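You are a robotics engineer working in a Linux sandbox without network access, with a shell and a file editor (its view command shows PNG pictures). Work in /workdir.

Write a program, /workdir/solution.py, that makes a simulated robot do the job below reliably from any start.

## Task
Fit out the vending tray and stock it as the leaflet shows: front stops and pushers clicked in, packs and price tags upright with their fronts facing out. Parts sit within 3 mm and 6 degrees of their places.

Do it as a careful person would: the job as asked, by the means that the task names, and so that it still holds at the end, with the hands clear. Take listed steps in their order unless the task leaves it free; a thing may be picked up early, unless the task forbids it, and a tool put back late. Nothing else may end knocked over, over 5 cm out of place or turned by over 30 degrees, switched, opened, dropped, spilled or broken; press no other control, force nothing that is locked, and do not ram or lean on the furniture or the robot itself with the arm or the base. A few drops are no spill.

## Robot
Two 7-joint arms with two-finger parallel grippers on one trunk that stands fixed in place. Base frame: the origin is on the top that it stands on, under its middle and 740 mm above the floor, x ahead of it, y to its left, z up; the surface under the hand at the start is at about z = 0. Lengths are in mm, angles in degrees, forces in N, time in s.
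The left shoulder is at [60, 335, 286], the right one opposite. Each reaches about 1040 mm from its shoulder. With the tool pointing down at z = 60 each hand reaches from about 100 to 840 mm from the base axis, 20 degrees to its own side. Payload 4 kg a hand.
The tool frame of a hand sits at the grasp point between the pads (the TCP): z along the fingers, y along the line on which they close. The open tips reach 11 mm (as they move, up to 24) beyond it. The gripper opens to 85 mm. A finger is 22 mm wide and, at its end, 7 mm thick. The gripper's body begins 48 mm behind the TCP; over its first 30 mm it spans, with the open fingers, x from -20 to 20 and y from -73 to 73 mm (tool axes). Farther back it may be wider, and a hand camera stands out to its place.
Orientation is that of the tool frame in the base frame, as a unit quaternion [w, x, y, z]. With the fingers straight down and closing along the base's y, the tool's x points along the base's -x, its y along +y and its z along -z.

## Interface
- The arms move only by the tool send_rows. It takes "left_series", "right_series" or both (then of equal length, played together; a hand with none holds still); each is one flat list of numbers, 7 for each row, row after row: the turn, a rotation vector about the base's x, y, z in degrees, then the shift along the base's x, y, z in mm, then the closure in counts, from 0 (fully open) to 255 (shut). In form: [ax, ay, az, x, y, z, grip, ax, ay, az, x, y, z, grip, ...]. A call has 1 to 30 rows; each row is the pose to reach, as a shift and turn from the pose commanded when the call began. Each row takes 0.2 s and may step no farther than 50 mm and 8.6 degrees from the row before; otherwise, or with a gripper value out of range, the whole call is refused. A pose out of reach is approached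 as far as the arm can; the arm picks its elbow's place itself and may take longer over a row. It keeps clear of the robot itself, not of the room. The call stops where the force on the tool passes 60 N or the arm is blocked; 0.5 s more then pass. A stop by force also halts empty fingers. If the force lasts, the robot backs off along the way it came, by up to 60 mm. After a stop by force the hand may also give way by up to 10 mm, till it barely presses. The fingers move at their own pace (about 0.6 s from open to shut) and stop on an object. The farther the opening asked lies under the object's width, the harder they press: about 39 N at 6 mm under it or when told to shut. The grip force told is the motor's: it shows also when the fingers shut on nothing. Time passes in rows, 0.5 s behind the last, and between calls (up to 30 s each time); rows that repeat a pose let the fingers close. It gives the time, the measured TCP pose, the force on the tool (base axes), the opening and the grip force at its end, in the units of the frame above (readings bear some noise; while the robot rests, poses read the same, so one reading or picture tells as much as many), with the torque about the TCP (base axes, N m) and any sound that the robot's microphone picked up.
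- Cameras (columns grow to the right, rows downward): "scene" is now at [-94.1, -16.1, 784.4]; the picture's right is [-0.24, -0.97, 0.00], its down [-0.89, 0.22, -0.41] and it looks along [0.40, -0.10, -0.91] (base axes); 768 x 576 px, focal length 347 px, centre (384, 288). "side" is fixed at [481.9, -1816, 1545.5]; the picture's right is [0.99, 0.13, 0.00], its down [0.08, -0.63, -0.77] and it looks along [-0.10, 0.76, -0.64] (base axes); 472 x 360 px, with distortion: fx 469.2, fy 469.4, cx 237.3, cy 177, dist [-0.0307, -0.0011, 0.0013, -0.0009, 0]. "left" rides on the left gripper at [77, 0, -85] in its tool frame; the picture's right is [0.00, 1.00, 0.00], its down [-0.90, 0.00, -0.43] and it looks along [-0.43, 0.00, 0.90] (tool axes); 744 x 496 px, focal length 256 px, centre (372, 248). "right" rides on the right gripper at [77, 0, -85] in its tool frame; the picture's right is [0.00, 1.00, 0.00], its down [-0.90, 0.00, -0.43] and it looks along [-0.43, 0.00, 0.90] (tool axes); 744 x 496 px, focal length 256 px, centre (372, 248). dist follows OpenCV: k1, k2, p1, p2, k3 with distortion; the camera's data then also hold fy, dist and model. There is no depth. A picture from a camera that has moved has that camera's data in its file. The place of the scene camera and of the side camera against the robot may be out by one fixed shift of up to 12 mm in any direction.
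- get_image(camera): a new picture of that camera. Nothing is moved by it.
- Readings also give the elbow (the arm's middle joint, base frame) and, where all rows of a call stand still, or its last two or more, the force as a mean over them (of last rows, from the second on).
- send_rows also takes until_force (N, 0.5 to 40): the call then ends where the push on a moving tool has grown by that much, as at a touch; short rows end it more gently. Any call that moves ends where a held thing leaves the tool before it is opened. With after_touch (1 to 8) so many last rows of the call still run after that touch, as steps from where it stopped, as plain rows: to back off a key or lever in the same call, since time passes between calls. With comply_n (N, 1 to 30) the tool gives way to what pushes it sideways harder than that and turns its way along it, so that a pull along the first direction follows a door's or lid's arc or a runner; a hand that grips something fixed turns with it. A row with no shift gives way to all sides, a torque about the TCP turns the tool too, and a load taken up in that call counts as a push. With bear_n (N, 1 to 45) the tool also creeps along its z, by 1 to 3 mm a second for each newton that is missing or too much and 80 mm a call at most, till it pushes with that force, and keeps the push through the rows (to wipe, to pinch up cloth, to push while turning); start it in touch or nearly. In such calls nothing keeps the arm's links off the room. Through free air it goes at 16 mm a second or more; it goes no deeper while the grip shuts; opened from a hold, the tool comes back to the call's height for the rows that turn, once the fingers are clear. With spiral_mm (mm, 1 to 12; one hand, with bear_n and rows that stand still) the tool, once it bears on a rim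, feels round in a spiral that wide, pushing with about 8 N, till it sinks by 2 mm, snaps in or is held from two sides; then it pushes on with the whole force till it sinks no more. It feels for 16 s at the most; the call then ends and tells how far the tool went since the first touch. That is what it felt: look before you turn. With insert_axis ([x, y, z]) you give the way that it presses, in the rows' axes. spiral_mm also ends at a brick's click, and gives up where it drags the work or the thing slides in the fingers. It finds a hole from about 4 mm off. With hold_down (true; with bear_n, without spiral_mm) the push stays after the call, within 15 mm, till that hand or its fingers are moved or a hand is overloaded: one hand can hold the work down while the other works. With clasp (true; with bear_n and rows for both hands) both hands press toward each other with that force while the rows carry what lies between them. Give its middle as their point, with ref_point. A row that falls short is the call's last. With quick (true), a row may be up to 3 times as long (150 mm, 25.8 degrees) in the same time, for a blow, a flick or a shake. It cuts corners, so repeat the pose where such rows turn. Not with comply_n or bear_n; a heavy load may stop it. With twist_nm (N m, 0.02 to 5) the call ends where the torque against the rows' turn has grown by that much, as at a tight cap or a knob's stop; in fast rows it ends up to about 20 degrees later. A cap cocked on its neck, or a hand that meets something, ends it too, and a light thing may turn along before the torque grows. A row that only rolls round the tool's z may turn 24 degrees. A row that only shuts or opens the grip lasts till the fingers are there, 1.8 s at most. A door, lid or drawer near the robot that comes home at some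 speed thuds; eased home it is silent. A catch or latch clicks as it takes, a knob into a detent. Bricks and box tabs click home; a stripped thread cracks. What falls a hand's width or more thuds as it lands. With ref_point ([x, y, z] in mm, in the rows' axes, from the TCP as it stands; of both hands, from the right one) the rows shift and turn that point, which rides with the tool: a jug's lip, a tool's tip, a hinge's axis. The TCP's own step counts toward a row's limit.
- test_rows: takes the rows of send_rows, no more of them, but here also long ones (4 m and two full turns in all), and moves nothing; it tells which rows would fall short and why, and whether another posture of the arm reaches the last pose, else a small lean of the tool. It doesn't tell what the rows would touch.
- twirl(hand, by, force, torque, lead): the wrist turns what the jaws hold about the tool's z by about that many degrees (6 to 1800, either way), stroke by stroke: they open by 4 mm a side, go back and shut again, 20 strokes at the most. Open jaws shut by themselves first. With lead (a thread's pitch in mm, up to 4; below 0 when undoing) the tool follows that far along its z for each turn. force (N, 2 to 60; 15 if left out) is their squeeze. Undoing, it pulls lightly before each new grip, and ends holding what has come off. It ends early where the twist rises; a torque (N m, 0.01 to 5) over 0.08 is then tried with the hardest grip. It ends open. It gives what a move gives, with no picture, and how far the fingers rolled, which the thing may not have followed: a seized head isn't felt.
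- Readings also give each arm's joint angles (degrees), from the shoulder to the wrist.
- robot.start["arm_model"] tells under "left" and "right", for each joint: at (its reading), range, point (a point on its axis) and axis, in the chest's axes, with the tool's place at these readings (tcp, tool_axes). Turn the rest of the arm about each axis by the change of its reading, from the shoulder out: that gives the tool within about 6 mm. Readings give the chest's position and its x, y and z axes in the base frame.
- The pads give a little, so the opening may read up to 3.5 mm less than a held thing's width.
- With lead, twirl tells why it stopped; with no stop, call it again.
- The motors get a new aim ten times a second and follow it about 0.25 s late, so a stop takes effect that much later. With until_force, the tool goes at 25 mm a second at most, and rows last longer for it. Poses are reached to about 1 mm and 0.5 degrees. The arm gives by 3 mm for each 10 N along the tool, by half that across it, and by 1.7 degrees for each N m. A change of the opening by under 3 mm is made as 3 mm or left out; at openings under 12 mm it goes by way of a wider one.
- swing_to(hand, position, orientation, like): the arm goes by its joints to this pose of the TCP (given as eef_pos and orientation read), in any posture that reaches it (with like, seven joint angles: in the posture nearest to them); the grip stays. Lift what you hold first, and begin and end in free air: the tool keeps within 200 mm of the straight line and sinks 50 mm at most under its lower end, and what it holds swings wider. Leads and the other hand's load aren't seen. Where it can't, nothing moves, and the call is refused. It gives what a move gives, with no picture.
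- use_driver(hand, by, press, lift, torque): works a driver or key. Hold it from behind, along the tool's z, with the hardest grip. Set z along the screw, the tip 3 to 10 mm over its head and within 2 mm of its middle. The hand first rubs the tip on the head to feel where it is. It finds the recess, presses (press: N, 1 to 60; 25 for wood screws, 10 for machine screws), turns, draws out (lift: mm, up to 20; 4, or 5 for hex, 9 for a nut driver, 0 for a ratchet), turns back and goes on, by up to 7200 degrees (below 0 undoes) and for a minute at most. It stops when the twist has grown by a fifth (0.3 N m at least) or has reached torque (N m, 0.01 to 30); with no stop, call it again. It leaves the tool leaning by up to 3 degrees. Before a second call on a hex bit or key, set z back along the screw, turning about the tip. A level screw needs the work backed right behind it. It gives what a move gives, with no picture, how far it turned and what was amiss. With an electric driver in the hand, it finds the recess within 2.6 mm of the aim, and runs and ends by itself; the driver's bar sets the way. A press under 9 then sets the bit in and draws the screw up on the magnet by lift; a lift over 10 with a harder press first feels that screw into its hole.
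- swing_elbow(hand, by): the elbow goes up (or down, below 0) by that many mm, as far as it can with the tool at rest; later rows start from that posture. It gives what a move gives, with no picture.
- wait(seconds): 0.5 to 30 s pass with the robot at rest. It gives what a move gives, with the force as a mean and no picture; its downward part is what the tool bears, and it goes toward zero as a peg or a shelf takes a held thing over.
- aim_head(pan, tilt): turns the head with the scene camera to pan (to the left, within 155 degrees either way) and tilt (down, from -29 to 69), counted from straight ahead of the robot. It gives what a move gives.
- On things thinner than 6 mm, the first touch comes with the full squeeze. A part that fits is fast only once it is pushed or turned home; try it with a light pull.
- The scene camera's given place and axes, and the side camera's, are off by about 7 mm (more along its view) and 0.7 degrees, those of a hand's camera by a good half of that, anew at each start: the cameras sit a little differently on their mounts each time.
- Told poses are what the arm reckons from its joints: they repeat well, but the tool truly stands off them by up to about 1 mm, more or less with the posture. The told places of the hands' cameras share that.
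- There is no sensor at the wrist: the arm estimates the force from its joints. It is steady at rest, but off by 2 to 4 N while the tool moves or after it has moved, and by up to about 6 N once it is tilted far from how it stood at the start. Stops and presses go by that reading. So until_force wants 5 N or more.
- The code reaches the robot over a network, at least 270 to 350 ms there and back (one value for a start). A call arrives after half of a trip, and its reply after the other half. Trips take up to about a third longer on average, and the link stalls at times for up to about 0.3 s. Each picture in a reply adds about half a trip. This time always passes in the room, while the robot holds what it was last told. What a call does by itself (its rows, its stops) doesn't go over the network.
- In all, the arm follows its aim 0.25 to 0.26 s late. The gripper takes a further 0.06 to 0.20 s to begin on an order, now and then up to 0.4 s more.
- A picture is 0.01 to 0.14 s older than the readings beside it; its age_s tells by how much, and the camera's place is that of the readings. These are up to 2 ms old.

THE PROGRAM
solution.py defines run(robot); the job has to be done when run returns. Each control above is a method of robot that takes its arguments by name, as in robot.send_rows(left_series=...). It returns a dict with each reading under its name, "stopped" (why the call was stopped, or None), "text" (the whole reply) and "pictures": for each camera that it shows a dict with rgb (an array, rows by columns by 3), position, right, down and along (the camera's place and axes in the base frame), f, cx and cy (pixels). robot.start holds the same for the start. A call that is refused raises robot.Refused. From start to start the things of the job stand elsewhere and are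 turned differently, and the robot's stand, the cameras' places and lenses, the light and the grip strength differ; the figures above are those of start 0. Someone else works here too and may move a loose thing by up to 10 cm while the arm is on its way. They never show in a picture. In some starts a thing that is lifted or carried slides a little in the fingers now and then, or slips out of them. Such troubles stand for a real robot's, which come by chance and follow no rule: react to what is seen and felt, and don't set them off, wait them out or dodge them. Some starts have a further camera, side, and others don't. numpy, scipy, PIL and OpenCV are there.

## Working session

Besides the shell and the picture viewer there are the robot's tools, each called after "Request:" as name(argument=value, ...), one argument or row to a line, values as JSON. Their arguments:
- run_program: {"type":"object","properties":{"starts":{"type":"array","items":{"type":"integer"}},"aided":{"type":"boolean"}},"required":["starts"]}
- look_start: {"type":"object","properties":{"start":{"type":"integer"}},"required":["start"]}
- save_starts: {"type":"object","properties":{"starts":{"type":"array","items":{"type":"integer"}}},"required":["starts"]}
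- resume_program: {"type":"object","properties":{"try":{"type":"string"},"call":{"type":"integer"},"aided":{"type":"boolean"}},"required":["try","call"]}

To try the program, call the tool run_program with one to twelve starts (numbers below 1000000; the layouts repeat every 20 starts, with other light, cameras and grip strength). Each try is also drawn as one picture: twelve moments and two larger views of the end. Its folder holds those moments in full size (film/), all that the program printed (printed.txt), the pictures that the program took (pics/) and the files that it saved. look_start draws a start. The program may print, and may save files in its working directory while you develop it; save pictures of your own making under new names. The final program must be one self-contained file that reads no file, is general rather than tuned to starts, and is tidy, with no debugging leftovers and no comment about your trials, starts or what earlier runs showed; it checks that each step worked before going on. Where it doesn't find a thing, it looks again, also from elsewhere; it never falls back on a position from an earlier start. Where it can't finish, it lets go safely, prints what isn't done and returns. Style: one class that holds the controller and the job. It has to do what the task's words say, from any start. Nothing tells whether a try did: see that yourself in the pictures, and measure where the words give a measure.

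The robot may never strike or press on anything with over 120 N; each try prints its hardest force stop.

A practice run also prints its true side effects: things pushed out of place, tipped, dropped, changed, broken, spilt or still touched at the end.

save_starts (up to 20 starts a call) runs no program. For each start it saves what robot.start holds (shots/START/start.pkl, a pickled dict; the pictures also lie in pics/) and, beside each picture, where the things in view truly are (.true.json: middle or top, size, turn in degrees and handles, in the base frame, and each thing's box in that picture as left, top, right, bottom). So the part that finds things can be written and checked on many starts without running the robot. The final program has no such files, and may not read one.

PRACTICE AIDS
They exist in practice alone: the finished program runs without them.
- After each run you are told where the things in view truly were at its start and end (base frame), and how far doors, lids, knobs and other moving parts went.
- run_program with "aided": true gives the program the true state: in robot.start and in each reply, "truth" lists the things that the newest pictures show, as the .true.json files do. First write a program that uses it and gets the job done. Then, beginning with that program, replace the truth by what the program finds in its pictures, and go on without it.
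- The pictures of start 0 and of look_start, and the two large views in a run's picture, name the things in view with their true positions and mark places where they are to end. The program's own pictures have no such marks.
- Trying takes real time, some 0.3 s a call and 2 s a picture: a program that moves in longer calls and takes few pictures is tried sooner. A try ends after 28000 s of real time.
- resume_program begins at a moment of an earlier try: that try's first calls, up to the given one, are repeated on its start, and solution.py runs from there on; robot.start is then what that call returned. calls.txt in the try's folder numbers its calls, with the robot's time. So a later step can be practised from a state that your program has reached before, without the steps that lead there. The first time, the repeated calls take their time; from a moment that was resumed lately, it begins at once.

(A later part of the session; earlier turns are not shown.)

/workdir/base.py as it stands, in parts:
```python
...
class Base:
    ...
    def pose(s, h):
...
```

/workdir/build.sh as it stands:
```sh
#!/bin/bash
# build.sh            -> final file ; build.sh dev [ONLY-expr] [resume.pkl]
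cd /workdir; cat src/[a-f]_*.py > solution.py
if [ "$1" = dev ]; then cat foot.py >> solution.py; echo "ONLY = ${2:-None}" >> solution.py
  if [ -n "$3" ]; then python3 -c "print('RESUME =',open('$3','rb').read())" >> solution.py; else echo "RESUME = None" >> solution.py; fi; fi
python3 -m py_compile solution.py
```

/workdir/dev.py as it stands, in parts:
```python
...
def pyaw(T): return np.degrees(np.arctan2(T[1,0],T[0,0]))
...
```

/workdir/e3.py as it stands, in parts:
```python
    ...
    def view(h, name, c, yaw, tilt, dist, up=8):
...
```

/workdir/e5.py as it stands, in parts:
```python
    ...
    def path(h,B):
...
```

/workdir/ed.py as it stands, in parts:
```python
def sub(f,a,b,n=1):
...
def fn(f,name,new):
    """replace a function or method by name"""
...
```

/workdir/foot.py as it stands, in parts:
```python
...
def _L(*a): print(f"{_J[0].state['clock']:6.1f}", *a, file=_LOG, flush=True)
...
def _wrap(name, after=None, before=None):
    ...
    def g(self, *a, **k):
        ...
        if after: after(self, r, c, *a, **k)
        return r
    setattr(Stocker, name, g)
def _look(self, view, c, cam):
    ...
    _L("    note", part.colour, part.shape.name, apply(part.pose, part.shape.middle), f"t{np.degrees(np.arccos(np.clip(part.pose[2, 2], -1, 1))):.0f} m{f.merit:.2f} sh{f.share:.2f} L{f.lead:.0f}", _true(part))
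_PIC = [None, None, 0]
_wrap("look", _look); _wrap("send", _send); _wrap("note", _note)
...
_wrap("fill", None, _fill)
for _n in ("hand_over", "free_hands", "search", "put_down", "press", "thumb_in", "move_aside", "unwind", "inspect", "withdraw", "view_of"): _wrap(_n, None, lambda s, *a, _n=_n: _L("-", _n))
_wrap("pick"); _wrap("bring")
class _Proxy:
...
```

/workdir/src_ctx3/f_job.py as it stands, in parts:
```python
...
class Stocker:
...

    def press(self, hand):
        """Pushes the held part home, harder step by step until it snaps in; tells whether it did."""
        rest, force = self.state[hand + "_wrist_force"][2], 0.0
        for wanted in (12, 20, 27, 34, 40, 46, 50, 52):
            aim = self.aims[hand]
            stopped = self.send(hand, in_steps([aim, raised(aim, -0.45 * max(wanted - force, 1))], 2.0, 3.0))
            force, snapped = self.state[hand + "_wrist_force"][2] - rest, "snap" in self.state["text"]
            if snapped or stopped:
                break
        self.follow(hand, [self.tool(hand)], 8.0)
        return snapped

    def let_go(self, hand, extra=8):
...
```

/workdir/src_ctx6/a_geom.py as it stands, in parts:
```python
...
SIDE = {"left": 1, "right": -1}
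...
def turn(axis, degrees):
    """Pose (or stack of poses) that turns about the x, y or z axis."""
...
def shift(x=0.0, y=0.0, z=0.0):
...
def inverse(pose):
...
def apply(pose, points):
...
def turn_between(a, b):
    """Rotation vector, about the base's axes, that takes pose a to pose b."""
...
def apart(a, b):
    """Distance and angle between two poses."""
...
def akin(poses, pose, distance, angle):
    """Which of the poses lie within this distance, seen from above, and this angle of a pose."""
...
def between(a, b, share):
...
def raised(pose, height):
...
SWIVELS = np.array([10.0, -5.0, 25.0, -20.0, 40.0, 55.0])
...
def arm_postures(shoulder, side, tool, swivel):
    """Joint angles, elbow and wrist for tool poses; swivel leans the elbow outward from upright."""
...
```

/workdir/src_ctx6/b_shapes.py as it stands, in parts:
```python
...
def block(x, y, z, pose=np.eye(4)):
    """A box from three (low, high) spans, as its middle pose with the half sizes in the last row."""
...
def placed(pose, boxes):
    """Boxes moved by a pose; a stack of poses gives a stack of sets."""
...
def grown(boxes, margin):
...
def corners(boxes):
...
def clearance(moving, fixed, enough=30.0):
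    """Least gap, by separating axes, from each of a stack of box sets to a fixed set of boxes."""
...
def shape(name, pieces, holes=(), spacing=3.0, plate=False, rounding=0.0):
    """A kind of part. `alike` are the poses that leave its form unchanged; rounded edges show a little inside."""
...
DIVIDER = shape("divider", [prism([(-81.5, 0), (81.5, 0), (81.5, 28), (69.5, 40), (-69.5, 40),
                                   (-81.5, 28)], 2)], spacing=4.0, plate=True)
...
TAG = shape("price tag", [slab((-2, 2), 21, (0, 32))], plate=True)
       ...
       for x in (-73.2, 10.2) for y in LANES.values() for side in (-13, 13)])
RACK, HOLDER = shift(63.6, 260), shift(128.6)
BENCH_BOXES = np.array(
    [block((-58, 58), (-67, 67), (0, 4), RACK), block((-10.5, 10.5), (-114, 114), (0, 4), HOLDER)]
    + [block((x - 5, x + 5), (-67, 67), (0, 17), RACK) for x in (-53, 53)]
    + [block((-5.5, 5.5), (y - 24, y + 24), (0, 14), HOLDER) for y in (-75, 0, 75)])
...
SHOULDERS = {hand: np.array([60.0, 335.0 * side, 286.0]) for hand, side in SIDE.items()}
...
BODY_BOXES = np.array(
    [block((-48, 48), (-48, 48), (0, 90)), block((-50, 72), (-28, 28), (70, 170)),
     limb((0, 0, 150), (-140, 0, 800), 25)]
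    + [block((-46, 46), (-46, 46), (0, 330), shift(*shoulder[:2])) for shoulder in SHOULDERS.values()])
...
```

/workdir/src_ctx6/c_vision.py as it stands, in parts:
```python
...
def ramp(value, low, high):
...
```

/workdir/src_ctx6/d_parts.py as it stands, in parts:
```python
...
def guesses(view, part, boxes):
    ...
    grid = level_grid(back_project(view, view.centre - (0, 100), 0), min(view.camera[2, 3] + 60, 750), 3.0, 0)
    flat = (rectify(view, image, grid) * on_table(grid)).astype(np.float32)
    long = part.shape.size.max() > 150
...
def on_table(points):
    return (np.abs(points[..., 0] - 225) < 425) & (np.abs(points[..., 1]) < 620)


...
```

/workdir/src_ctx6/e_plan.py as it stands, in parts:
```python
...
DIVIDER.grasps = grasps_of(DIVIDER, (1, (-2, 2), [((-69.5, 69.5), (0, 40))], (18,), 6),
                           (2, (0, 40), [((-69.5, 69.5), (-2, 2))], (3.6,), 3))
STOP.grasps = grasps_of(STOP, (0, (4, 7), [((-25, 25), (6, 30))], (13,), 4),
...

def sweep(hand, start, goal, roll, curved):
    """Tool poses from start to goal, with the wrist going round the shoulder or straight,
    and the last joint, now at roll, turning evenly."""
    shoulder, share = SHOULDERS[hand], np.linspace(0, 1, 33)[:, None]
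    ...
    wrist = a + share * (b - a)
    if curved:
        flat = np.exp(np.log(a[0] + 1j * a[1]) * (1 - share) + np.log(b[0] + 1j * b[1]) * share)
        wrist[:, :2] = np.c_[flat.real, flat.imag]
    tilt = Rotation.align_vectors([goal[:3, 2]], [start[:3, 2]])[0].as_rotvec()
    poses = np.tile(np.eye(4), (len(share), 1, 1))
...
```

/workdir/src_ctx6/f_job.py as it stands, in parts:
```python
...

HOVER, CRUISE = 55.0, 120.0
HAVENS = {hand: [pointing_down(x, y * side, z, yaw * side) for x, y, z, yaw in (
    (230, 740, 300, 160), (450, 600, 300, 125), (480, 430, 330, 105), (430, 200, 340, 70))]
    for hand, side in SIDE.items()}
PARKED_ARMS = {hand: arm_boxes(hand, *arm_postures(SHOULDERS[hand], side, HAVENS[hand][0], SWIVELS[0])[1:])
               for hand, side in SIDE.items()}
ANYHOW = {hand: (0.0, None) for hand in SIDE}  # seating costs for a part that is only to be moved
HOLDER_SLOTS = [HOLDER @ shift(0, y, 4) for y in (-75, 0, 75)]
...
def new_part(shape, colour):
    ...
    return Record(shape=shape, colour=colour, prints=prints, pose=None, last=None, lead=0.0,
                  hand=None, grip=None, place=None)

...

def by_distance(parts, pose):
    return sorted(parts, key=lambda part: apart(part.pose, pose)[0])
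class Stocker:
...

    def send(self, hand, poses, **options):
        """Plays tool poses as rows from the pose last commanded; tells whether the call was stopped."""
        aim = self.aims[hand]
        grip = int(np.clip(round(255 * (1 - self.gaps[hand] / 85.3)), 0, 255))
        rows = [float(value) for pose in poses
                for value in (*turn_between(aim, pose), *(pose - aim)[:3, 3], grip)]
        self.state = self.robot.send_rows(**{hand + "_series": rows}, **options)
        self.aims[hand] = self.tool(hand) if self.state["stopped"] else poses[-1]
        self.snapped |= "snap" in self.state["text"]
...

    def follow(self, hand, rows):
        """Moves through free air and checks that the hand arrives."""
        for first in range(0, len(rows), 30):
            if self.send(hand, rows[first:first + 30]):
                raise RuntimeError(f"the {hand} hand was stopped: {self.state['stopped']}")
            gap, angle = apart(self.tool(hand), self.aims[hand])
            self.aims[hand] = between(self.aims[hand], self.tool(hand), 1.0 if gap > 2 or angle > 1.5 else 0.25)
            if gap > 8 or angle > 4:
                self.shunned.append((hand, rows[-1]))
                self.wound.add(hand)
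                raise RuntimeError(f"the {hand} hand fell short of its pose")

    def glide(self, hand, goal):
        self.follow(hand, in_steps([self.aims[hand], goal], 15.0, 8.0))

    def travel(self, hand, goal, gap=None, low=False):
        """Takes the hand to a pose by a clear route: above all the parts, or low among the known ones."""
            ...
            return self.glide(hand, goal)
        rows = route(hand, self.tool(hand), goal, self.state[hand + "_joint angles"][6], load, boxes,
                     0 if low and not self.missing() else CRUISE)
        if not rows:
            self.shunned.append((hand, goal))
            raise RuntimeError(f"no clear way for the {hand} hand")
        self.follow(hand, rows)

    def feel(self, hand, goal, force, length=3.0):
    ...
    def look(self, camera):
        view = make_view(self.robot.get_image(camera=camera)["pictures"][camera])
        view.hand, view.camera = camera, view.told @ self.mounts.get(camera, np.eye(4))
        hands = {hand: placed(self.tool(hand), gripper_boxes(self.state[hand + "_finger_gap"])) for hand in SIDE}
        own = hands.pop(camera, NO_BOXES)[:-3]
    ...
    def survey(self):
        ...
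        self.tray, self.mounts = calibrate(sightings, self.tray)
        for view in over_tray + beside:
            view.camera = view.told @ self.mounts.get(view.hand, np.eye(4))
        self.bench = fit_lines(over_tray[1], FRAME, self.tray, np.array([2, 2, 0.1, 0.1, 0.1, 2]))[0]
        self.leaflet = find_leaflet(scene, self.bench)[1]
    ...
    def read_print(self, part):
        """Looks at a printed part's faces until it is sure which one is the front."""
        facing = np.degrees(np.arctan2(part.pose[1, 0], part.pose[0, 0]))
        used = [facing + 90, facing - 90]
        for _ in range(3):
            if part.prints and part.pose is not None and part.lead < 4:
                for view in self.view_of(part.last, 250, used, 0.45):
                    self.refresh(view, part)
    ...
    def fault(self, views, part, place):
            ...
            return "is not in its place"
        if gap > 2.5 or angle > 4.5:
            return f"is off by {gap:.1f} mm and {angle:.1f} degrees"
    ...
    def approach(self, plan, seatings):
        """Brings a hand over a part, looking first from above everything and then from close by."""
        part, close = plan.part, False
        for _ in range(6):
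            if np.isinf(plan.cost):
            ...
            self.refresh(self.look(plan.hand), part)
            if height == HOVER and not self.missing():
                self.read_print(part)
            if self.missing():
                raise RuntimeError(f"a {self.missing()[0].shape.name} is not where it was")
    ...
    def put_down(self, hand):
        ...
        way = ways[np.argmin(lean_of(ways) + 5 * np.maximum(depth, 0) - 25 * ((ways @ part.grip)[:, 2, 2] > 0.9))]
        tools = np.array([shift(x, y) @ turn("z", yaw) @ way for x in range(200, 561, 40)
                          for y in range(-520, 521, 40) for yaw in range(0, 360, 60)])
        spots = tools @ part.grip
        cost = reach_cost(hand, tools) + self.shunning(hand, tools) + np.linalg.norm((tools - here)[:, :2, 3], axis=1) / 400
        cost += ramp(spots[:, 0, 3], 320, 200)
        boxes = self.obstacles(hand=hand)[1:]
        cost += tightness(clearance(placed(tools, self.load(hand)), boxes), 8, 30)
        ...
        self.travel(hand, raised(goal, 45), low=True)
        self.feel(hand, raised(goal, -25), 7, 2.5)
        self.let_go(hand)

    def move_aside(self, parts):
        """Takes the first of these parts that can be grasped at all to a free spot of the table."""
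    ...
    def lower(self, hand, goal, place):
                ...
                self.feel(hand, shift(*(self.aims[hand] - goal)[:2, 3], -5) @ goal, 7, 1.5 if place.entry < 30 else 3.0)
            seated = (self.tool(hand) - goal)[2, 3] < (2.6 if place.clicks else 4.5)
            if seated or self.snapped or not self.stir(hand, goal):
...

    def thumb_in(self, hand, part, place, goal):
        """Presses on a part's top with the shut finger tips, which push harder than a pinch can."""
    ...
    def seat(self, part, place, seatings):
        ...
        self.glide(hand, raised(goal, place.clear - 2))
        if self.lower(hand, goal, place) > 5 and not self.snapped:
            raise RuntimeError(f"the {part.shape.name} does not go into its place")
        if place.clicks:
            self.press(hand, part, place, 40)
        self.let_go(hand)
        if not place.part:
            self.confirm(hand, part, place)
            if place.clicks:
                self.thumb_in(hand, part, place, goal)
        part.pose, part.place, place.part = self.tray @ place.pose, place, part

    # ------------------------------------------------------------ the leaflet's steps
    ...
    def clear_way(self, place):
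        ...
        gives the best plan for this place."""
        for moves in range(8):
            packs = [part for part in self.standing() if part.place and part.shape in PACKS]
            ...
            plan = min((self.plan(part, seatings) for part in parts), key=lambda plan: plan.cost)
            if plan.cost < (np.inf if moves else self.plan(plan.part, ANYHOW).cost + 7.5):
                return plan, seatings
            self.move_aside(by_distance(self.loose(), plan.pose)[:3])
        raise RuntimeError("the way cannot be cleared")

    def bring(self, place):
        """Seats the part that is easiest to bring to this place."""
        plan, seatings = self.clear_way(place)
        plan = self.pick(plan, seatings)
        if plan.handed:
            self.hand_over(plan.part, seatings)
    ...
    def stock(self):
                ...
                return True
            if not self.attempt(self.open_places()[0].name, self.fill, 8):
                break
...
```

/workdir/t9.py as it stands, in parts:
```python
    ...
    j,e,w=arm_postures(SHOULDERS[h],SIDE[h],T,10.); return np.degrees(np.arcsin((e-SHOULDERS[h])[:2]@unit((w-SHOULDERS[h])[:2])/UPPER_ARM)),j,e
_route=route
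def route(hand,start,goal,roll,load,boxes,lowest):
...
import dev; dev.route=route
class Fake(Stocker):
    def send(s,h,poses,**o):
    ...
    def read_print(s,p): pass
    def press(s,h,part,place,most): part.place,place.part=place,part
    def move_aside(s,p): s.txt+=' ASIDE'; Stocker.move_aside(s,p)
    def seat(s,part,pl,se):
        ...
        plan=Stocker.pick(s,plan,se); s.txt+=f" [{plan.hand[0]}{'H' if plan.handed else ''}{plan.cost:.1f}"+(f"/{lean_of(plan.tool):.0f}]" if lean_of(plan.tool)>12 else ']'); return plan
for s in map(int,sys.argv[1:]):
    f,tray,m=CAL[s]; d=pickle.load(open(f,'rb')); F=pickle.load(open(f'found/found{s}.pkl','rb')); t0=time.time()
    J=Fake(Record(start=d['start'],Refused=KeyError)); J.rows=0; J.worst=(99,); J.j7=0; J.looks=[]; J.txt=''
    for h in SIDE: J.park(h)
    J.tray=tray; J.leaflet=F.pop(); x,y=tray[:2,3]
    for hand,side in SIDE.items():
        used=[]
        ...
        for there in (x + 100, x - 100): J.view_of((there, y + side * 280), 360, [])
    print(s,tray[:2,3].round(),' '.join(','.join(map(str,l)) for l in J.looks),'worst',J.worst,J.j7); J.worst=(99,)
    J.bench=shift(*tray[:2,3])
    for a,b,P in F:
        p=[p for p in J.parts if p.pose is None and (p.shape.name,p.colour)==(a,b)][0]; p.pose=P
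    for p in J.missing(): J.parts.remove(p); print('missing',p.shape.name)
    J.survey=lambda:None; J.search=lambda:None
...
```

View /workdir/pics/a.png

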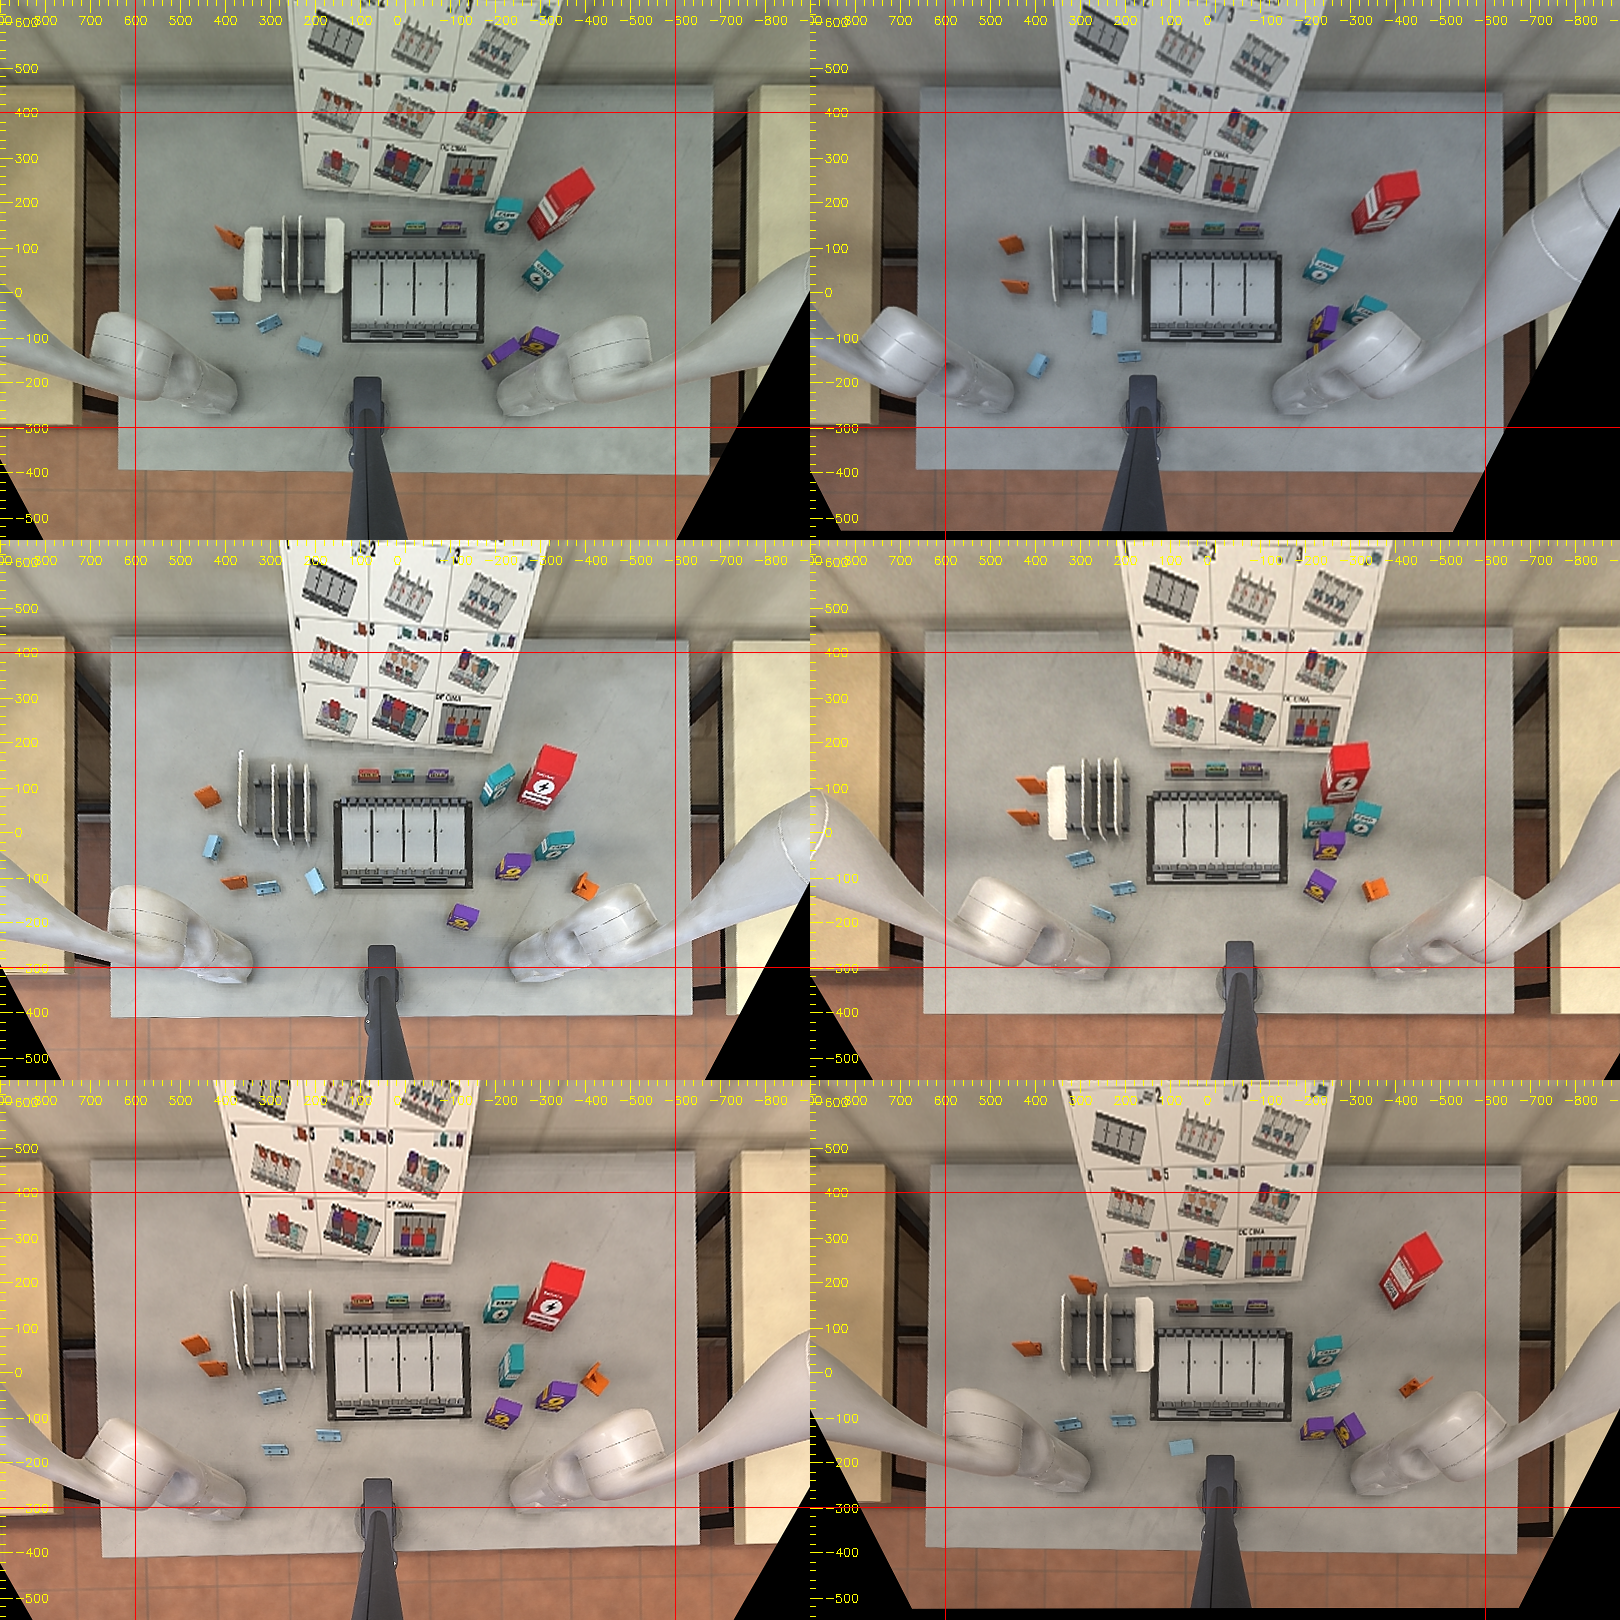

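```bash
cd /workdir; cat ed.py; cat > /tmp/e.py <<'E'
import sys; sys.path.insert(0,'/workdir')
from ed import *
sub('b',"(2, (0, 40), [((-69.5, 69.5), (-2, 2))], (3.6,), 3))","x") if 0 else None
sub('e',"(2, (0, 40), [((-69.5, 69.5), (-2, 2))], (3.6,), 3))","(2, (0, 40), [((-75, 75), (-2, 2))], (3.6,), 3))")
sub('b',"""    [block((-58, 58), (-67, 67), (0, 4), RACK), block((-10.5, 10.5), (-114, 114), (0, 4), HOLDER)]
""","""    [WALL, block((-58, 58), (-67, 67), (0, 4), RACK), block((-10.5, 10.5), (-114, 114), (0, 4), HOLDER)]
""")
sub('b',"RACK, HOLDER = shift(63.6, 260), shift(128.6)\n","RACK, HOLDER = shift(63.6, 260), shift(128.6)\nWALL = block((465, 565), (-1000, 1000), (0, 1000))\n")
sub('d',"on_table(grid)).astype","on_table(apply(inverse(view.bench), grid))).astype")
sub('d',"""    return (np.abs(points[..., 0] - 225) < 425) & (np.abs(points[..., 1]) < 620)""",
"""    return (np.abs(points[..., 0] - 30) < 425) & (np.abs(points[..., 1]) < 650)""")
sub('e','''def sweep(hand, start, goal, roll, curved):
    """Tool poses from start to goal, with the wrist going round the shoulder or straight,
    and the last joint, now at roll, turning evenly."""''','''def sweep(hand, start, goal, roll, bulge):
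    """Tool poses from start to goal, with the wrist going straight (bulge 0) or round the shoulder (1),
    and the last joint, now at roll, turning evenly."""''')
sub('e','''    if curved:
        flat = np.exp(np.log(a[0] + 1j * a[1]) * (1 - share) + np.log(b[0] + 1j * b[1]) * share)
        wrist[:, :2] = np.c_[flat.real, flat.imag]
''','''    arc = np.exp(np.log(a[0] + 1j * a[1]) * (1 - share) + np.log(b[0] + 1j * b[1]) * share)
    wrist[:, :2] += bulge * (np.c_[arc.real, arc.imag] - wrist[:, :2])
''')
fn('e','route','''def routes(hand, start, goal, roll, load, boxes, lowest):
    """Rows for low ways from start to goal, up, across and down, on which hand and load stay clear, best first.
    Only the boxes that are close at either end may be passed closely."""
    ends = np.array([clearance(placed(np.array([start, goal]), load), box[None], 6.0) for box in boxes])
    if ends[:, 1].min() < -1:
        return
    boxes, ways = grown(boxes, ends.min(1, keepdims=True) - 6), []
    for bulge in (0, 0.4, 0.7, 1):
        across, best = sweep(hand, start, goal, roll, bulge), (np.inf, [])
        for level in np.unique(np.maximum((0, 40, 65, 95, 130, 180, 280), lowest)):
            if level / 100 > best[0]:
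                break
            poses = across.copy()
            poses[:, 2, 3] += np.maximum(level - corners(placed(poses, load))[..., 2].min((1, 2)), 0)
            legs = [start, poses[0]], poses, [poses[-1], goal]
            upright = [between(*leg, share) for leg in legs[::2] for share in np.linspace(0, 1, 6)]
            awkward = reach_cost(hand, poses[2:-2])
            cost = (level / 100 + tightness(clearance(placed(poses, load), boxes).min(), 4.5, 20)
                    + 0.2 * np.minimum(awkward, 5).max() + 0.7 * np.isinf(awkward).sum())
            if cost < best[0] and clearance(placed(np.array(upright), load), boxes).min() > 4.5:
                best = cost, legs
        ways += [best] if best[1] else []
    for _, legs in sorted(ways, key=lambda way: way[0]):
        rows = []
        for leg in legs:
            if max(apart(leg[0], leg[-1])) > 0.5:
                rows += rows[-1:] + in_steps(leg, 42.0, 8.0)
        yield rows
''')
sub('f',"(230, 740, 300, 160), (450, 600, 300, 125)","(-20, 765, 300, 190), (450, 600, 300, 125)")
sub('f',"""PARKED_ARMS = {hand: arm_boxes(hand, *arm_postures(SHOULDERS[hand], side, HAVENS[hand][0], SWIVELS[0])[1:])
               for hand, side in SIDE.items()}""","""PARKED_ARMS = {
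    hand: grown(arm_boxes(hand, *arm_postures(SHOULDERS[hand], side, HAVENS[hand][0], SWIVELS[0])[1:]), 8)
    for hand, side in SIDE.items()}""")
sub('f',"hand=None, grip=None, place=None)","hand=None, grip=None, place=None, set_aside=False)")
sub('f','''    def send(self, hand, poses, **options):
        """Plays tool poses as rows from the pose last commanded; tells whether the call was stopped."""
        aim = self.aims[hand]
        grip = int(np.clip(round(255 * (1 - self.gaps[hand] / 85.3)), 0, 255))
        rows = [float(value) for pose in poses
                for value in (*turn_between(aim, pose), *(pose - aim)[:3, 3], grip)]
        self.state = self.robot.send_rows(**{hand + "_series": rows}, **options)
''','''    def series(self, hand, poses):
        """Tool poses as rows from the pose last commanded."""
        aim = self.aims[hand]
        grip = int(np.clip(round(255 * (1 - self.gaps[hand] / 85.3)), 0, 255))
        return {hand + "_series": [float(value) for pose in poses
                                   for value in (*turn_between(aim, pose), *(pose - aim)[:3, 3], grip)]}

    def reaches(self, hand, poses):
        """Asks the robot whether the arm can follow these poses."""
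        some = poses[::-1][::1 + (len(poses) - 1) // 30][::-1]
        return f"{hand} hand would fall short" not in self.robot.test_rows(**self.series(hand, some))["text"]

    def send(self, hand, poses, **options):
        """Plays tool poses; tells whether the call was stopped."""
        self.state = self.robot.send_rows(**self.series(hand, poses), **options)
''')
fn('f','follow','''    def follow(self, hand, rows):
        """Moves through free air and checks that the hand arrives; if not, it backs off the way it came."""
        start = self.tool(hand)
        for first in range(0, len(rows), 30):
            if self.send(hand, rows[first:first + 30]):
                raise RuntimeError(f"the {hand} hand was stopped: {self.state['stopped']}")
            here = self.tool(hand)
            gap, angle = apart(here, self.aims[hand])
            self.aims[hand] = between(self.aims[hand], here, 1.0 if gap > 2 or angle > 1.5 else 0.25)
            if gap > 8 or angle > 4:
                reached = np.argmin([np.dot(apart(here, row), (1, 5)) for row in rows[:first + 30]])
                self.send(hand, in_steps([here, *[start, *rows[:reached]][:-4:-1]], 42.0, 8.0))
                self.shunned.append((hand, rows[-1]))
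                self.wound.add(hand)
                raise RuntimeError(f"the {hand} hand fell short of its pose")
''')
sub('f','''        rows = route(hand, self.tool(hand), goal, self.state[hand + "_joint angles"][6], load, boxes,
                     0 if low and not self.missing() else CRUISE)
        if not rows:
            self.shunned.append((hand, goal))
            raise RuntimeError(f"no clear way for the {hand} hand")
        self.follow(hand, rows)
''','''        for rows in routes(hand, self.tool(hand), goal, self.state[hand + "_joint angles"][6], load, boxes,
                           0 if low and not self.missing() else CRUISE):
            if self.reaches(hand, rows):
                return self.follow(hand, rows)
        self.shunned.append((hand, goal))
        self.wound.add(hand)
        raise RuntimeError(f"no clear way for the {hand} hand")
''')
sub('f',"""        view.hand, view.camera = camera, view.told @ self.mounts.get(camera, np.eye(4))
""","""        view.hand, view.camera, view.bench = camera, view.told @ self.mounts.get(camera, np.eye(4)), self.bench
""")
sub('f',"""        for view in over_tray + beside:
            view.camera = view.told @ self.mounts.get(view.hand, np.eye(4))
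""","""        for view in over_tray + beside:
            view.camera, view.bench = view.told @ self.mounts.get(view.hand, np.eye(4)), self.tray
""")
sub('f','''        facing = np.degrees(np.arctan2(part.pose[1, 0], part.pose[0, 0]))
        used = [facing + 90, facing - 90]
        for _ in range(3):
            if part.prints and part.pose is not None and part.lead < 4:
''','''        facing = np.degrees(np.arctan2(part.pose[1, 0], part.pose[0, 0]))
        used = [facing + 90, facing - 90]
        for _ in range(3):
            if part.pose is not None and unread(part):
''')
sub('f','''def by_distance(''','''def unread(part):
    return bool(part.prints) and part.lead < 4


def by_distance(''')
sub('f',"if gap > 2.5 or angle > 4.5:","if gap > 2.2 or angle > 4.5:")
sub('f',"""        part, close = plan.part, False
        for _ in range(6):""","""        part, close, to_read = plan.part, False, seatings is not ANYHOW
        for _ in range(7):""")
sub('f',"""            if height == HOVER and not self.missing():
                self.read_print(part)
""","""            if to_read and height == HOVER and not self.missing():
                self.read_print(part)
                to_read = False
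""")
sub('f',"""        tools = np.array([shift(x, y) @ turn("z", yaw) @ way for x in range(200, 561, 40)
                          for y in range(-520, 521, 40) for yaw in range(0, 360, 60)])
        spots = tools @ part.grip
        cost = reach_cost(hand, tools) + self.shunning(hand, tools) + np.linalg.norm((tools - here)[:, :2, 3], axis=1) / 400
        cost += ramp(spots[:, 0, 3], 320, 200)
""","""        tools = np.array([self.bench @ shift(x, y) @ turn("z", yaw) @ way for x in range(-120, 281, 40)
                          for y in range(-520, 521, 40) for yaw in range(0, 360, 60)])
        spots = tools @ part.grip
        cost = reach_cost(hand, tools) + self.shunning(hand, tools) + 2 * ramp(spots[:, 0, 3], 340, 180)
        cost += np.linalg.norm((tools - here)[:, :2, 3], axis=1) / 400 + 2 * akin(spots, shift(*part.last), 70, 180)
""")
sub('f',"""        self.feel(hand, raised(goal, -25), 7, 2.5)
        self.let_go(hand)
""","""        self.feel(hand, raised(goal, -25), 7, 2.5)
        self.let_go(hand)
        part.set_aside = True
""")
sub('f',"(2.6 if place.clicks else 4.5)","(2.6 if place.clicks else SLIDE)")
sub('f',"HOVER, CRUISE = 55.0, 120.0\n","HOVER, CRUISE = 55.0, 120.0\nSLIDE = 9.0  # how far a part may have slid in the fingers and still be set in its place\n")
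fn('f','press','''    def press(self, hand):
        """Pushes down, harder step by step, until the part is heard to snap in or the fingers slide."""
        start, rest, force = self.tool(hand), self.state[hand + "_wrist_force"][2], 0.0
        for wanted in (12, 19, 26, 33, 40, 47):
            if self.snapped or (start - self.tool(hand))[2, 3] > SLIDE:
                break
            aim = self.aims[hand]
            if self.send(hand, in_steps([aim, raised(aim, -0.45 * max(wanted - force, 1))], 3.0, 3.0)):
                break
            force = self.state[hand + "_wrist_force"][2] - rest
        self.send(hand, [shift(*(self.tool(hand) - self.aims[hand])[:3, 3]) @ self.aims[hand]])
''')
fn('f','thumb_in','')
sub('f','''        if self.lower(hand, goal, place) > 5 and not self.snapped:
            raise RuntimeError(f"the {part.shape.name} does not go into its place")
        if place.clicks:
            self.press(hand, part, place, 40)
        self.let_go(hand)
        if not place.part:
            self.confirm(hand, part, place)
            if place.clicks:
                self.thumb_in(hand, part, place, goal)
        part.pose, part.place, place.part = self.tray @ place.pose, place, part
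''','''        if self.lower(hand, goal, place) > SLIDE and not self.snapped:
            raise RuntimeError(f"the {part.shape.name} does not go into its place")
        if place.clicks:
            self.press(hand)
            if not self.snapped:
                raise RuntimeError(f"the {part.shape.name} does not click in")
            part.place, place.part = place, part
        self.let_go(hand)
        if not place.clicks:
            self.confirm(hand, part, place)
        part.pose, part.place, place.part = self.tray @ place.pose, place, part
''')
sub('f',"for moves in range(8):","for _ in range(8):")
sub('f','''            if plan.cost < (np.inf if moves else self.plan(plan.part, ANYHOW).cost + 7.5):
                return plan, seatings
            self.move_aside(by_distance(self.loose(), plan.pose)[:3])
''','''            if plan.cost < (np.inf if plan.part.set_aside else self.plan(plan.part, ANYHOW).cost + 7.5):
                return plan, seatings
            self.move_aside([plan.part] + [part for part in by_distance(self.loose(), plan.pose)[1:4]
                                           if not part.set_aside])
''')
sub('f','''        """Seats the part that is easiest to bring to this place."""
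        plan, seatings = self.clear_way(place)
        plan = self.pick(plan, seatings)
''','''        """Seats the part that is easiest to bring to this place; one whose print stays unclear is first
        set down in the open."""
        plan, seatings = self.clear_way(place)
        plan = self.pick(plan, seatings)
        if unread(plan.part) and not plan.part.set_aside:
            return self.put_down(plan.hand)
''')
sub('f',"self.fill, 8)","self.fill, 12)")
E
python3 /tmp/e.py; grep -n "part.last" src/f_job.py; grep -n -A12 "def press" src/f_job.py | tail -3; grep -n -B3 "def confirm" src/f_job.py
```

```text
def sub(f,a,b,n=1):
    f=f if '.' in f else __import__('glob').glob('/workdir/src/'+f+'_*.py')[0]
    s=open(f).read(); assert s.count(a)>=1,(f,a); assert n==0 or s.count(a)==1,('many',a); open(f,'w').write(s.replace(a,b))
def fn(f,name,new):
    """replace a function or method by name"""
    import re
    f=__import__('glob').glob('/workdir/src/'+f+'_*.py')[0]; s=open(f).read()
    m=re.search(r'^( *)def '+name+r'\(.*?(?=\n+^\1\S|\n+^\S|\n*\Z)',s,re.S|re.M); assert m,name
    new=new.strip('\n')
    if new: s=s[:m.start()]+new+s[m.end():]
    else: s=s[:m.start()]+s[m.end():].lstrip('\n')
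    open(f,'w').write(s)
127:                part.hand, part.pose, part.last = None, None, self.tool(holder)[:3, 3]
258:        part.last = pose[:3, 3]
311:        spots = [(part.last, height) for height in (300, 330) for part in self.missing() if part.last is not None]
334:                for view in self.view_of(part.last, 250, used, 0.45):
509:        part.last = part.pose[:3, 3]
523:        cost += np.linalg.norm((tools - here)[:, :2, 3], axis=1) / 400 + 2 * akin(spots, shift(*part.last), 70, 180)
588-        self.send(hand, [shift(*(self.tool(hand) - self.aims[hand])[:3, 3]) @ self.aims[hand]])
589-
590-    def confirm(self, hand, part, place):
587-            force = self.state[hand + "_wrist_force"][2] - rest
588-        self.send(hand, [shift(*(self.tool(hand) - self.aims[hand])[:3, 3]) @ self.aims[hand]])
589-
590:    def confirm(self, hand, part, place):
```

```bash
cd /workdir; export OMP_NUM_THREADS=1; cat > /tmp/e.py <<'E'
import sys; sys.path.insert(0,'/workdir')
from ed import *
sub('f',"""        cost += np.linalg.norm((tools - here)[:, :2, 3], axis=1) / 400 + 2 * akin(spots, shift(*part.last), 70, 180)
""","""        cost += np.linalg.norm((tools - here)[:, :2, 3], axis=1) / 400
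        cost += 2 * (np.linalg.norm(spots[:, :2, 3] - part.last[:2], axis=1) < 70)
""")
sub('/workdir/foot.py','"press", "thumb_in", ','"press", ')
sub('/workdir/foot.py','_wrap("pick"); ','_wrap("reaches", lambda s, r, c, h, p: _L("  test", h[0], len(p), p[-1][:3, 3], _PIC[3][:150]) if not r or _N[0] < 1 else None)\n_wrap("pick"); ')
sub('/workdir/foot.py','_PIC = [None, None, 0]','_PIC = [None, None, 0, ""]')
sub('/workdir/foot.py','''            return r
        return g''','''            if n == "test_rows": _PIC[3] = r["text"]
            return r
        return g''')
s=open('/workdir/t9.py').read()
a=s.index('_route=route'); b=s.index('class Fake')
s=s[:a]+s[b:]
s=s.replace("    def press(s,h,part,place,most): part.place,place.part=place,part\n","""    def press(s,h): s.snapped=True
    def reaches(s,h,poses):
        P=np.array(poses); j,e,w=arm_postures(SHOULDERS[h],SIDE[h],P[:,None],SWIVELS)
        d=np.linalg.norm(w[:,0]-SHOULDERS[h],axis=1); r=np.linalg.norm((w[:,0]-SHOULDERS[h])[:,:2],axis=1)
        ok=(d<734)&(d>244)&(r>110)&((np.abs(j[...,5])<116)&(np.abs(j[...,6])<174)).any(1)
        if not ok.all(): s.txt+=' short'
        return ok.all()
    def unwind(s,h):
        s.wound.discard(h); s.txt+=' UNWIND'; s.send(h,[HAVENS[h][0]])
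    def travel(s,h,goal,*a,**k):
        try: Stocker.travel(s,h,goal,*a,**k)
        except RuntimeError:
            import traceback; print('NOWAY',h,traceback.extract_stack()[-2].name,s.tool(h)[:3,3].round(),goal[:3,3].round(),round(lean_of(goal)))
            pickle.dump((h,s.tool(h),goal,s.state[h+'_joint angles'][6],s.load(h),s.obstacles(hand=h)),open(f'/tmp/noway{arg}_{s.rows}.pkl','wb')); raise
""")
s=s.replace("for s in map(int,sys.argv[1:]):\n","for arg in sys.argv[1:]:\n    s=int(arg.split(':')[0])\n")
s=s.replace("    J.tray=tray; J.leaflet=F.pop(); x,y=tray[:2,3]\n","""    M=np.eye(4); rng=np.random.default_rng(abs(hash(tuple(map(int,arg.replace(':',',').split(','))))))
    if ':' in arg: M=shift(*np.array(list(map(float,arg.split(':')[1].split(','))))-tray[:2,3])
    tray=M@tray; J.tray=tray; J.leaflet=M@F.pop(); x,y=tray[:2,3]; J.bench=shift(x,y)
""")
s=s.replace("    print(s,tray[:2,3].round(),' '.join(','.join(map(str,l)) for l in J.looks),'worst',J.worst,J.j7); J.worst=(99,)","    print('##',arg,tray[:2,3].round(),len(J.looks),'worst',J.worst,round(J.j7)); J.worst=(99,)")
s=s.replace("p.pose=P\n","""p.pose=M@P
        if ':' in arg and p.shape not in (DIVIDER,TAG):
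            for _ in range(200):
                c=shift(*apply(p.pose,p.shape.middle)[:2]); Q=shift(*rng.normal(0,10+_,2))@c@turn('z',rng.uniform(0,360))@inverse(c)@M@P
                if clearance(placed(Q,p.shape.boxes),J.obstacles(p)[1:])>12 and clearance(placed(Q,p.shape.boxes),BODY_BOXES,50.)>28: break
            p.pose=Q
        p.last=p.pose[:3,3]
""")
open('/workdir/t9.py','w').write(s)
E
python3 /tmp/e.py; ./build.sh dev; (timeout 560 python3 t9.py 8 10 12 17 0 > /tmp/o1.txt 2>&1 &  timeout 560 python3 t9.py 1 2 3 7 13 > /tmp/o2.txt 2>&1; wait); cut -c1-420 /tmp/o1.txt /tmp/o2.txt
```

```text
## 8 [335.  50.] 12 worst (np.float64(9.7554291280064), 'right', array([ 359., -546.,  290.])) 154
The tray is fitted out and stocked.
    [l-1.0] di:l [l-1.0] di:l [l-1.0] di:l [lH5.3] di:r [r0.0] fr:r [r0.8] fr:r ASIDE [r0.7/15] [r0.0] fr:r [l-0.8] pu:l [l-0.8] pu:l [lH5.0] pu:r [r-0.7] [r-0.7] pr:r [r-0.7] [r-0.7] pr:r [r-0.7] [r-0.7] pr:r [r-0.4] [r-0.8] sm:r [l-0.4] [l-0.4] sm:l [l-0.8] [l-0.8] sm:l [l-0.4] [l-0.3] sm:l [l-0.8] [l-0.7] la:l | worst (np.float64(6.7668078274269), 'right', array([ 286., -186.,  174.])) j7 154 rows 2301 133s
## 10 [285. -50.] 12 worst (np.float64(7.73466950847974), 'right', array([ 405., -342.,  275.])) 162
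HIGH blue front stop [179. 277.  -0.] 30 left  4.5 reach 0.5 0.3 pick 0.9 hold 1.0 seatgrasp 1.4 total 2.1 w 3 [ 6.  1. 26.] any 0.5
HIGH purple small pack [ 173. -340.   -0.] 13 left  3.9 reach 0.0 0.1 pick 0.2 hold 0.6 seatgrasp 2.7 total 2.8 w 50.0 [-3.  0. 67.] any 0.6
HIGH purple small pack [ 285. -370.    0.] 60 left  3.6 reach 0.1 0.2 pick 0.3 hold 0.6 seatgrasp 2.7 total 2.8 w 50.0 [-3.  0. 67.] any 0.3
NOWAY left seat [ 445. -250.  117.] [ 236. -120.  166.] 0
teal small pack at x -49, y -70: no clear way for the left hand
The tray is fitted out and stocked.
    [l-1.0] di:l [l-0.8] di:l [l-0.7] di:l [l-0.6] di:l [r0.6] fr:r [l3.0/30] fr:l/30 [rH6.4] fr:l [l-0.8] pu:l [l-0.8] pu:l [r-0.3] pu:r [r-0.7] [r-0.7] pr:r [r-0.6] [r-0.6] pr:r [l-0.7] [l-0.7] pr:l [l-0.4] [l-0.8] sm:l [l2.5/15] [l2.6/15] sm:l/15 [l-0.8] [l-0.3] sm:l ASIDE [l-0.7/15] [l-0.0] sm:l short short short short UNWIND short [r0.5] sm:r [r-0.8] [r-0.8] la:r | worst (np.float64(-2.9569951797826715), 'left',
## 12 [235. -50.] 12 worst (np.float64(6.896108880243249), 'right', array([ 366., -492.,  290.])) 163
HIGH orange pusher [135. 238.  -0.] 17 left  3.8 reach 0.6 0.3 pick 0.9 hold 0.8 seatgrasp 1.5 total 1.9 w 4.0 [-10.   1.  45.] any 1.4
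HIGH purple price tag [ 363. -125.    4.] 0 right  4.1 reach 0.0 0.0 pick 0.4 hold 1.0 seatgrasp 1.5 total 1.9 w 4 [ 0.  1. 28.] any 0.3
NOWAY left put_down [ 304. -301.  124.] [475. 190. 124.] 0
purple small pack at x -22, y 70: no clear way for the left hand
HIGH teal small pack [ 161. -324.   -0.] 33 left  3.7 reach 0.0 0.0 pick 0.1 hold 0.6 seatgrasp 2.7 total 2.8 w 50.0 [-3.  0. 67.] any 0.5
The tray is fitted out and stocked.
    [l-0.9] di:l [l-0.4/15] di:l/15 [l-0.4/15] di:l/15 [l-0.4/15] di:l/15 [r0.3] fr:r [r0.5] fr:r [rH6.3/25] fr:l [l-0.8] pu:l [l2.6/30] pu:l/30 [rH6.1/30] pu:l [r2.4/30] [r2.4/30] pr:r/30 [r0.8] [r0.8] pr:r [l-0.5] [l-0.5] pr:l [l-0.7] short short short short UNWIND [l-0.8] sm:l ASIDE [l-0.6/15] [l-0.4] sm:l [l-0.8] [l-0.8] sm:l [l2.5/15] [l-0.2] sm:l [r-0.6] [r-0.7] la:r | worst (np.float64(7.11605999917276), 'righ
## 1 [334.  -0.] 12 worst (np.float64(13.842858214858339), 'right', array([ 395., -105.,  323.])) 163
HIGH blue front stop [296. 405.   0.] 7 left  3.8 reach 1.4 0.3 pick 0.9 hold 0.5 seatgrasp 0.4 total 1.9 w 3 [ 6. -1. 25.] any 1.2
The tray is fitted out and stocked.
    [l-1.0] di:l [l-1.0] di:l [l-1.0] di:l [l-0.9] di:l [r0.0] fr:r [r0.0] fr:r [l2.4/15] fr:l/15 [l-0.8] pu:l [l-0.6] pu:l [lH4.8/15] pu:r [r-0.7] [r-0.7] pr:r [r-0.7] [r-0.7] pr:r [rH6.3] [rH5.5] pr:l [l-0.8] [l-0.8] [l-0.8] sm:l [r-0.1] sm:r [r-0.8] [r-0.8] sm:r [r-0.4] [r-0.4] sm:r [r-0.8] [r-0.8] la:r | worst (np.float64(3.4834979817955753), 'right', array([ 334., -320.,  209.])) j7 163 rows 2267 135s
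## 2 [ 335. -100.] 12 worst (np.float64(-0.6753240283664788), 'right', array([ 338., -380.,  275.])) 161
HIGH orange pusher [ 127. -514.   12.] -69 right H 8.9 reach 1.0 0.9 pick 1.9 hold 1.3 seatgrasp 33.2 total inf w 40.0 [3. 0. 3.] any 2.6
HIGH purple small pack [ 197. -388.   -0.] 38 left  4.3 reach 0.3 0.7 pick 0.6 hold 0.6 seatgrasp 2.7 total 2.8 w 50.0 [-3.  0. 67.] any 0.9
The tray is fitted out and stocked.
    [l-1.0] di:l [l-1.0] di:l [l-1.0] di:l [lH5.1] di:r [r0.0] fr:r [r0.3] fr:r [rH6.6] fr:l [l-0.8] pu:l [l-0.1] pu:l [rH7.6/45] pu:l [l-0.7] [l-0.7] pr:l [l-0.7] [l-0.7] pr:l [l-0.7] [l-0.7] pr:l [l-0.8] [l-0.8] sm:l [l3.0/15] [r1.8/15] sm:r/15 [r-0.7] [r-0.7] sm:r ASIDE [r-0.8] [r-0.1] sm:r [r-0.7] [r-0.7] la:r | worst (np.float64(0.7008573701332287), 'right', array([ 339., -422.,  277.])) j7 161 rows 2265 127s
## 3 [ 285. -150.] 11 worst (np.float64(7.496096338977592), 'left', array([236.,  41., 275.])) 165
HIGH purple small pack [ 197. -377.   -0.] -100 left  4.1 reach 0.0 0.0 pick 2.2 hold 0.2 seatgrasp 1.4 total 1.5 w 50.0 [-0.  0. 64.] any 1.1
HIGH teal small pack [ 226. -465.   -0.] -24 right  4.3 reach 0.2 0.0 pick 0.2 hold 0.6 seatgrasp 2.7 total 3.2 w 50.0 [-3.  0. 67.] any 0.6
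HIGH teal small pack [ 325. -470.    0.] 0 right  3.8 reach 0.0 0.0 pick 0.1 hold 0.6 seatgrasp 2.7 total 3.2 w 50.0 [-3.  0. 67.] any 0.2
The tray is fitted out and stocked.
    [l-1.0] di:l [l-1.0] di:l [l-1.0] di:l [l-0.6] di:l [l2.1/15] fr:l/15 [rH6.2] fr:l [rH6.2] fr:l [l-0.7] pu:l [r-0.6] pu:r ASIDE [r0.0/15] [r0.1/15] pu:r/15 [r-0.1] [r-0.1] pr:r [l-0.7] [l-0.7] pr:l [l-0.7] [l-0.7] pr:l [l2.9/15] [r-0.8] sm:r ASIDE [r0.3/45] [r-0.4] sm:r [r0.8/15] [r0.8/15] sm:r/15 [r3.0/15] [r2.8/15] sm:r/15 [r0.0] [r0.0] la:r | worst (np.float64(-0.30757494990872486), 'left', array([273., 479., 
## 7 [ 335. -100.] 12 worst (np.float64(-0.5982475710926626), 'right', array([ 338., -380.,  275.])) 161
The tray is fitted out and stocked.
    [l-1.0] di:l [l-1.0] di:l [l-1.0] di:l [lH5.1] di:r [r0.0] fr:r [r1.1/15] fr:r/15 [rH6.2] fr:l [l-0.8] pu:l [r-0.8] pu:r [l0.2/15] pu:l/15 [l-0.7] [l-0.7] pr:l [l-0.7] [l-0.7] pr:l [l-0.7] [l-0.7] pr:l [l-0.7] [l-0.8] sm:l [l1.7/15] [l-0.4] sm:l [r-0.7] [r-0.7] sm:r [r-0.1] [r-0.1] sm:r [r-0.8] [r-0.8] la:r | worst (np.float64(0.7717354054821985), 'right', array([ 340., -422.,  277.])) j7 161 rows 2359 133s
```

```bash
cd /workdir; export OMP_NUM_THREADS=1; sed -i 's/        p.last=p.pose\[:3,3\]/        p.last=p.pose[:3,3]; p.lead=9*(rng.random()>.1)/' t9.py; ls /tmp/noway*; cat > nw.py <<'E'
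from dev import *
for f in sys.argv[1:]:
    h,a,b,roll,load,boxes=pickle.load(open(f,'rb')); print(f,h,a[:3,3],pyaw(a),b[:3,3],pyaw(b),roll)
    ends = np.array([clearance(placed(np.array([a, b]), load), box[None], 6.0) for box in boxes])
    print(' near',[(int(k),boxes[k,:3,3].round(),ends[k]) for k in np.nonzero(ends.min(1)<6)[0]])
    for rows in routes(h,a,b,roll,load,boxes,0):
        P=np.array(rows); j,e,w=arm_postures(SHOULDERS[h],SIDE[h],P[:,None],SWIVELS)
        d=np.linalg.norm(w[:,0]-SHOULDERS[h],axis=1); r=np.linalg.norm((w[:,0]-SHOULDERS[h])[:,:2],axis=1)
        print(' ',len(rows),'z',P[:,2,3].max().round(),'d',d.min().round(),d.max().round(),'r',r.min().round(),'j7',j[[0,len(j)//2,-1],0,6].round(),np.abs(j[:,0,6]).max().round())
E
python3 nw.py /tmp/noway10_* /tmp/noway12_*
```

```text
/tmp/noway10_1369.pkl
/tmp/noway10_1431.pkl
/tmp/noway10_2095.pkl
/tmp/noway12_1625.pkl
/tmp/noway12_1709.pkl
/tmp/noway12_656.pkl
/tmp/noway12_667.pkl
/tmp/noway13_1289.pkl
/tmp/noway13_660.pkl
/tmp/noway17_1780.pkl
/tmp/noway17_96.pkl
/tmp/noway7_1160.pkl
/tmp/noway7_1211.pkl
/tmp/noway7_1371.pkl
/tmp/noway7_1712.pkl
/tmp/noway7_647.pkl
/tmp/noway7_658.pkl
/tmp/noway7_859.pkl
/tmp/noway8_835.pklTraceback (most recent call last):
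  File "/workdir/nw.py", line 3, in <module>
    h,a,b,roll,load,boxes=pickle.load(open(f,'rb')); print(f,h,a[:3,3],pyaw(a),b[:3,3],pyaw(b),roll)
    ^^^^^^^^^^^^^^^^^^^^^
ValueError: too many values to unpack (expected 6)
```

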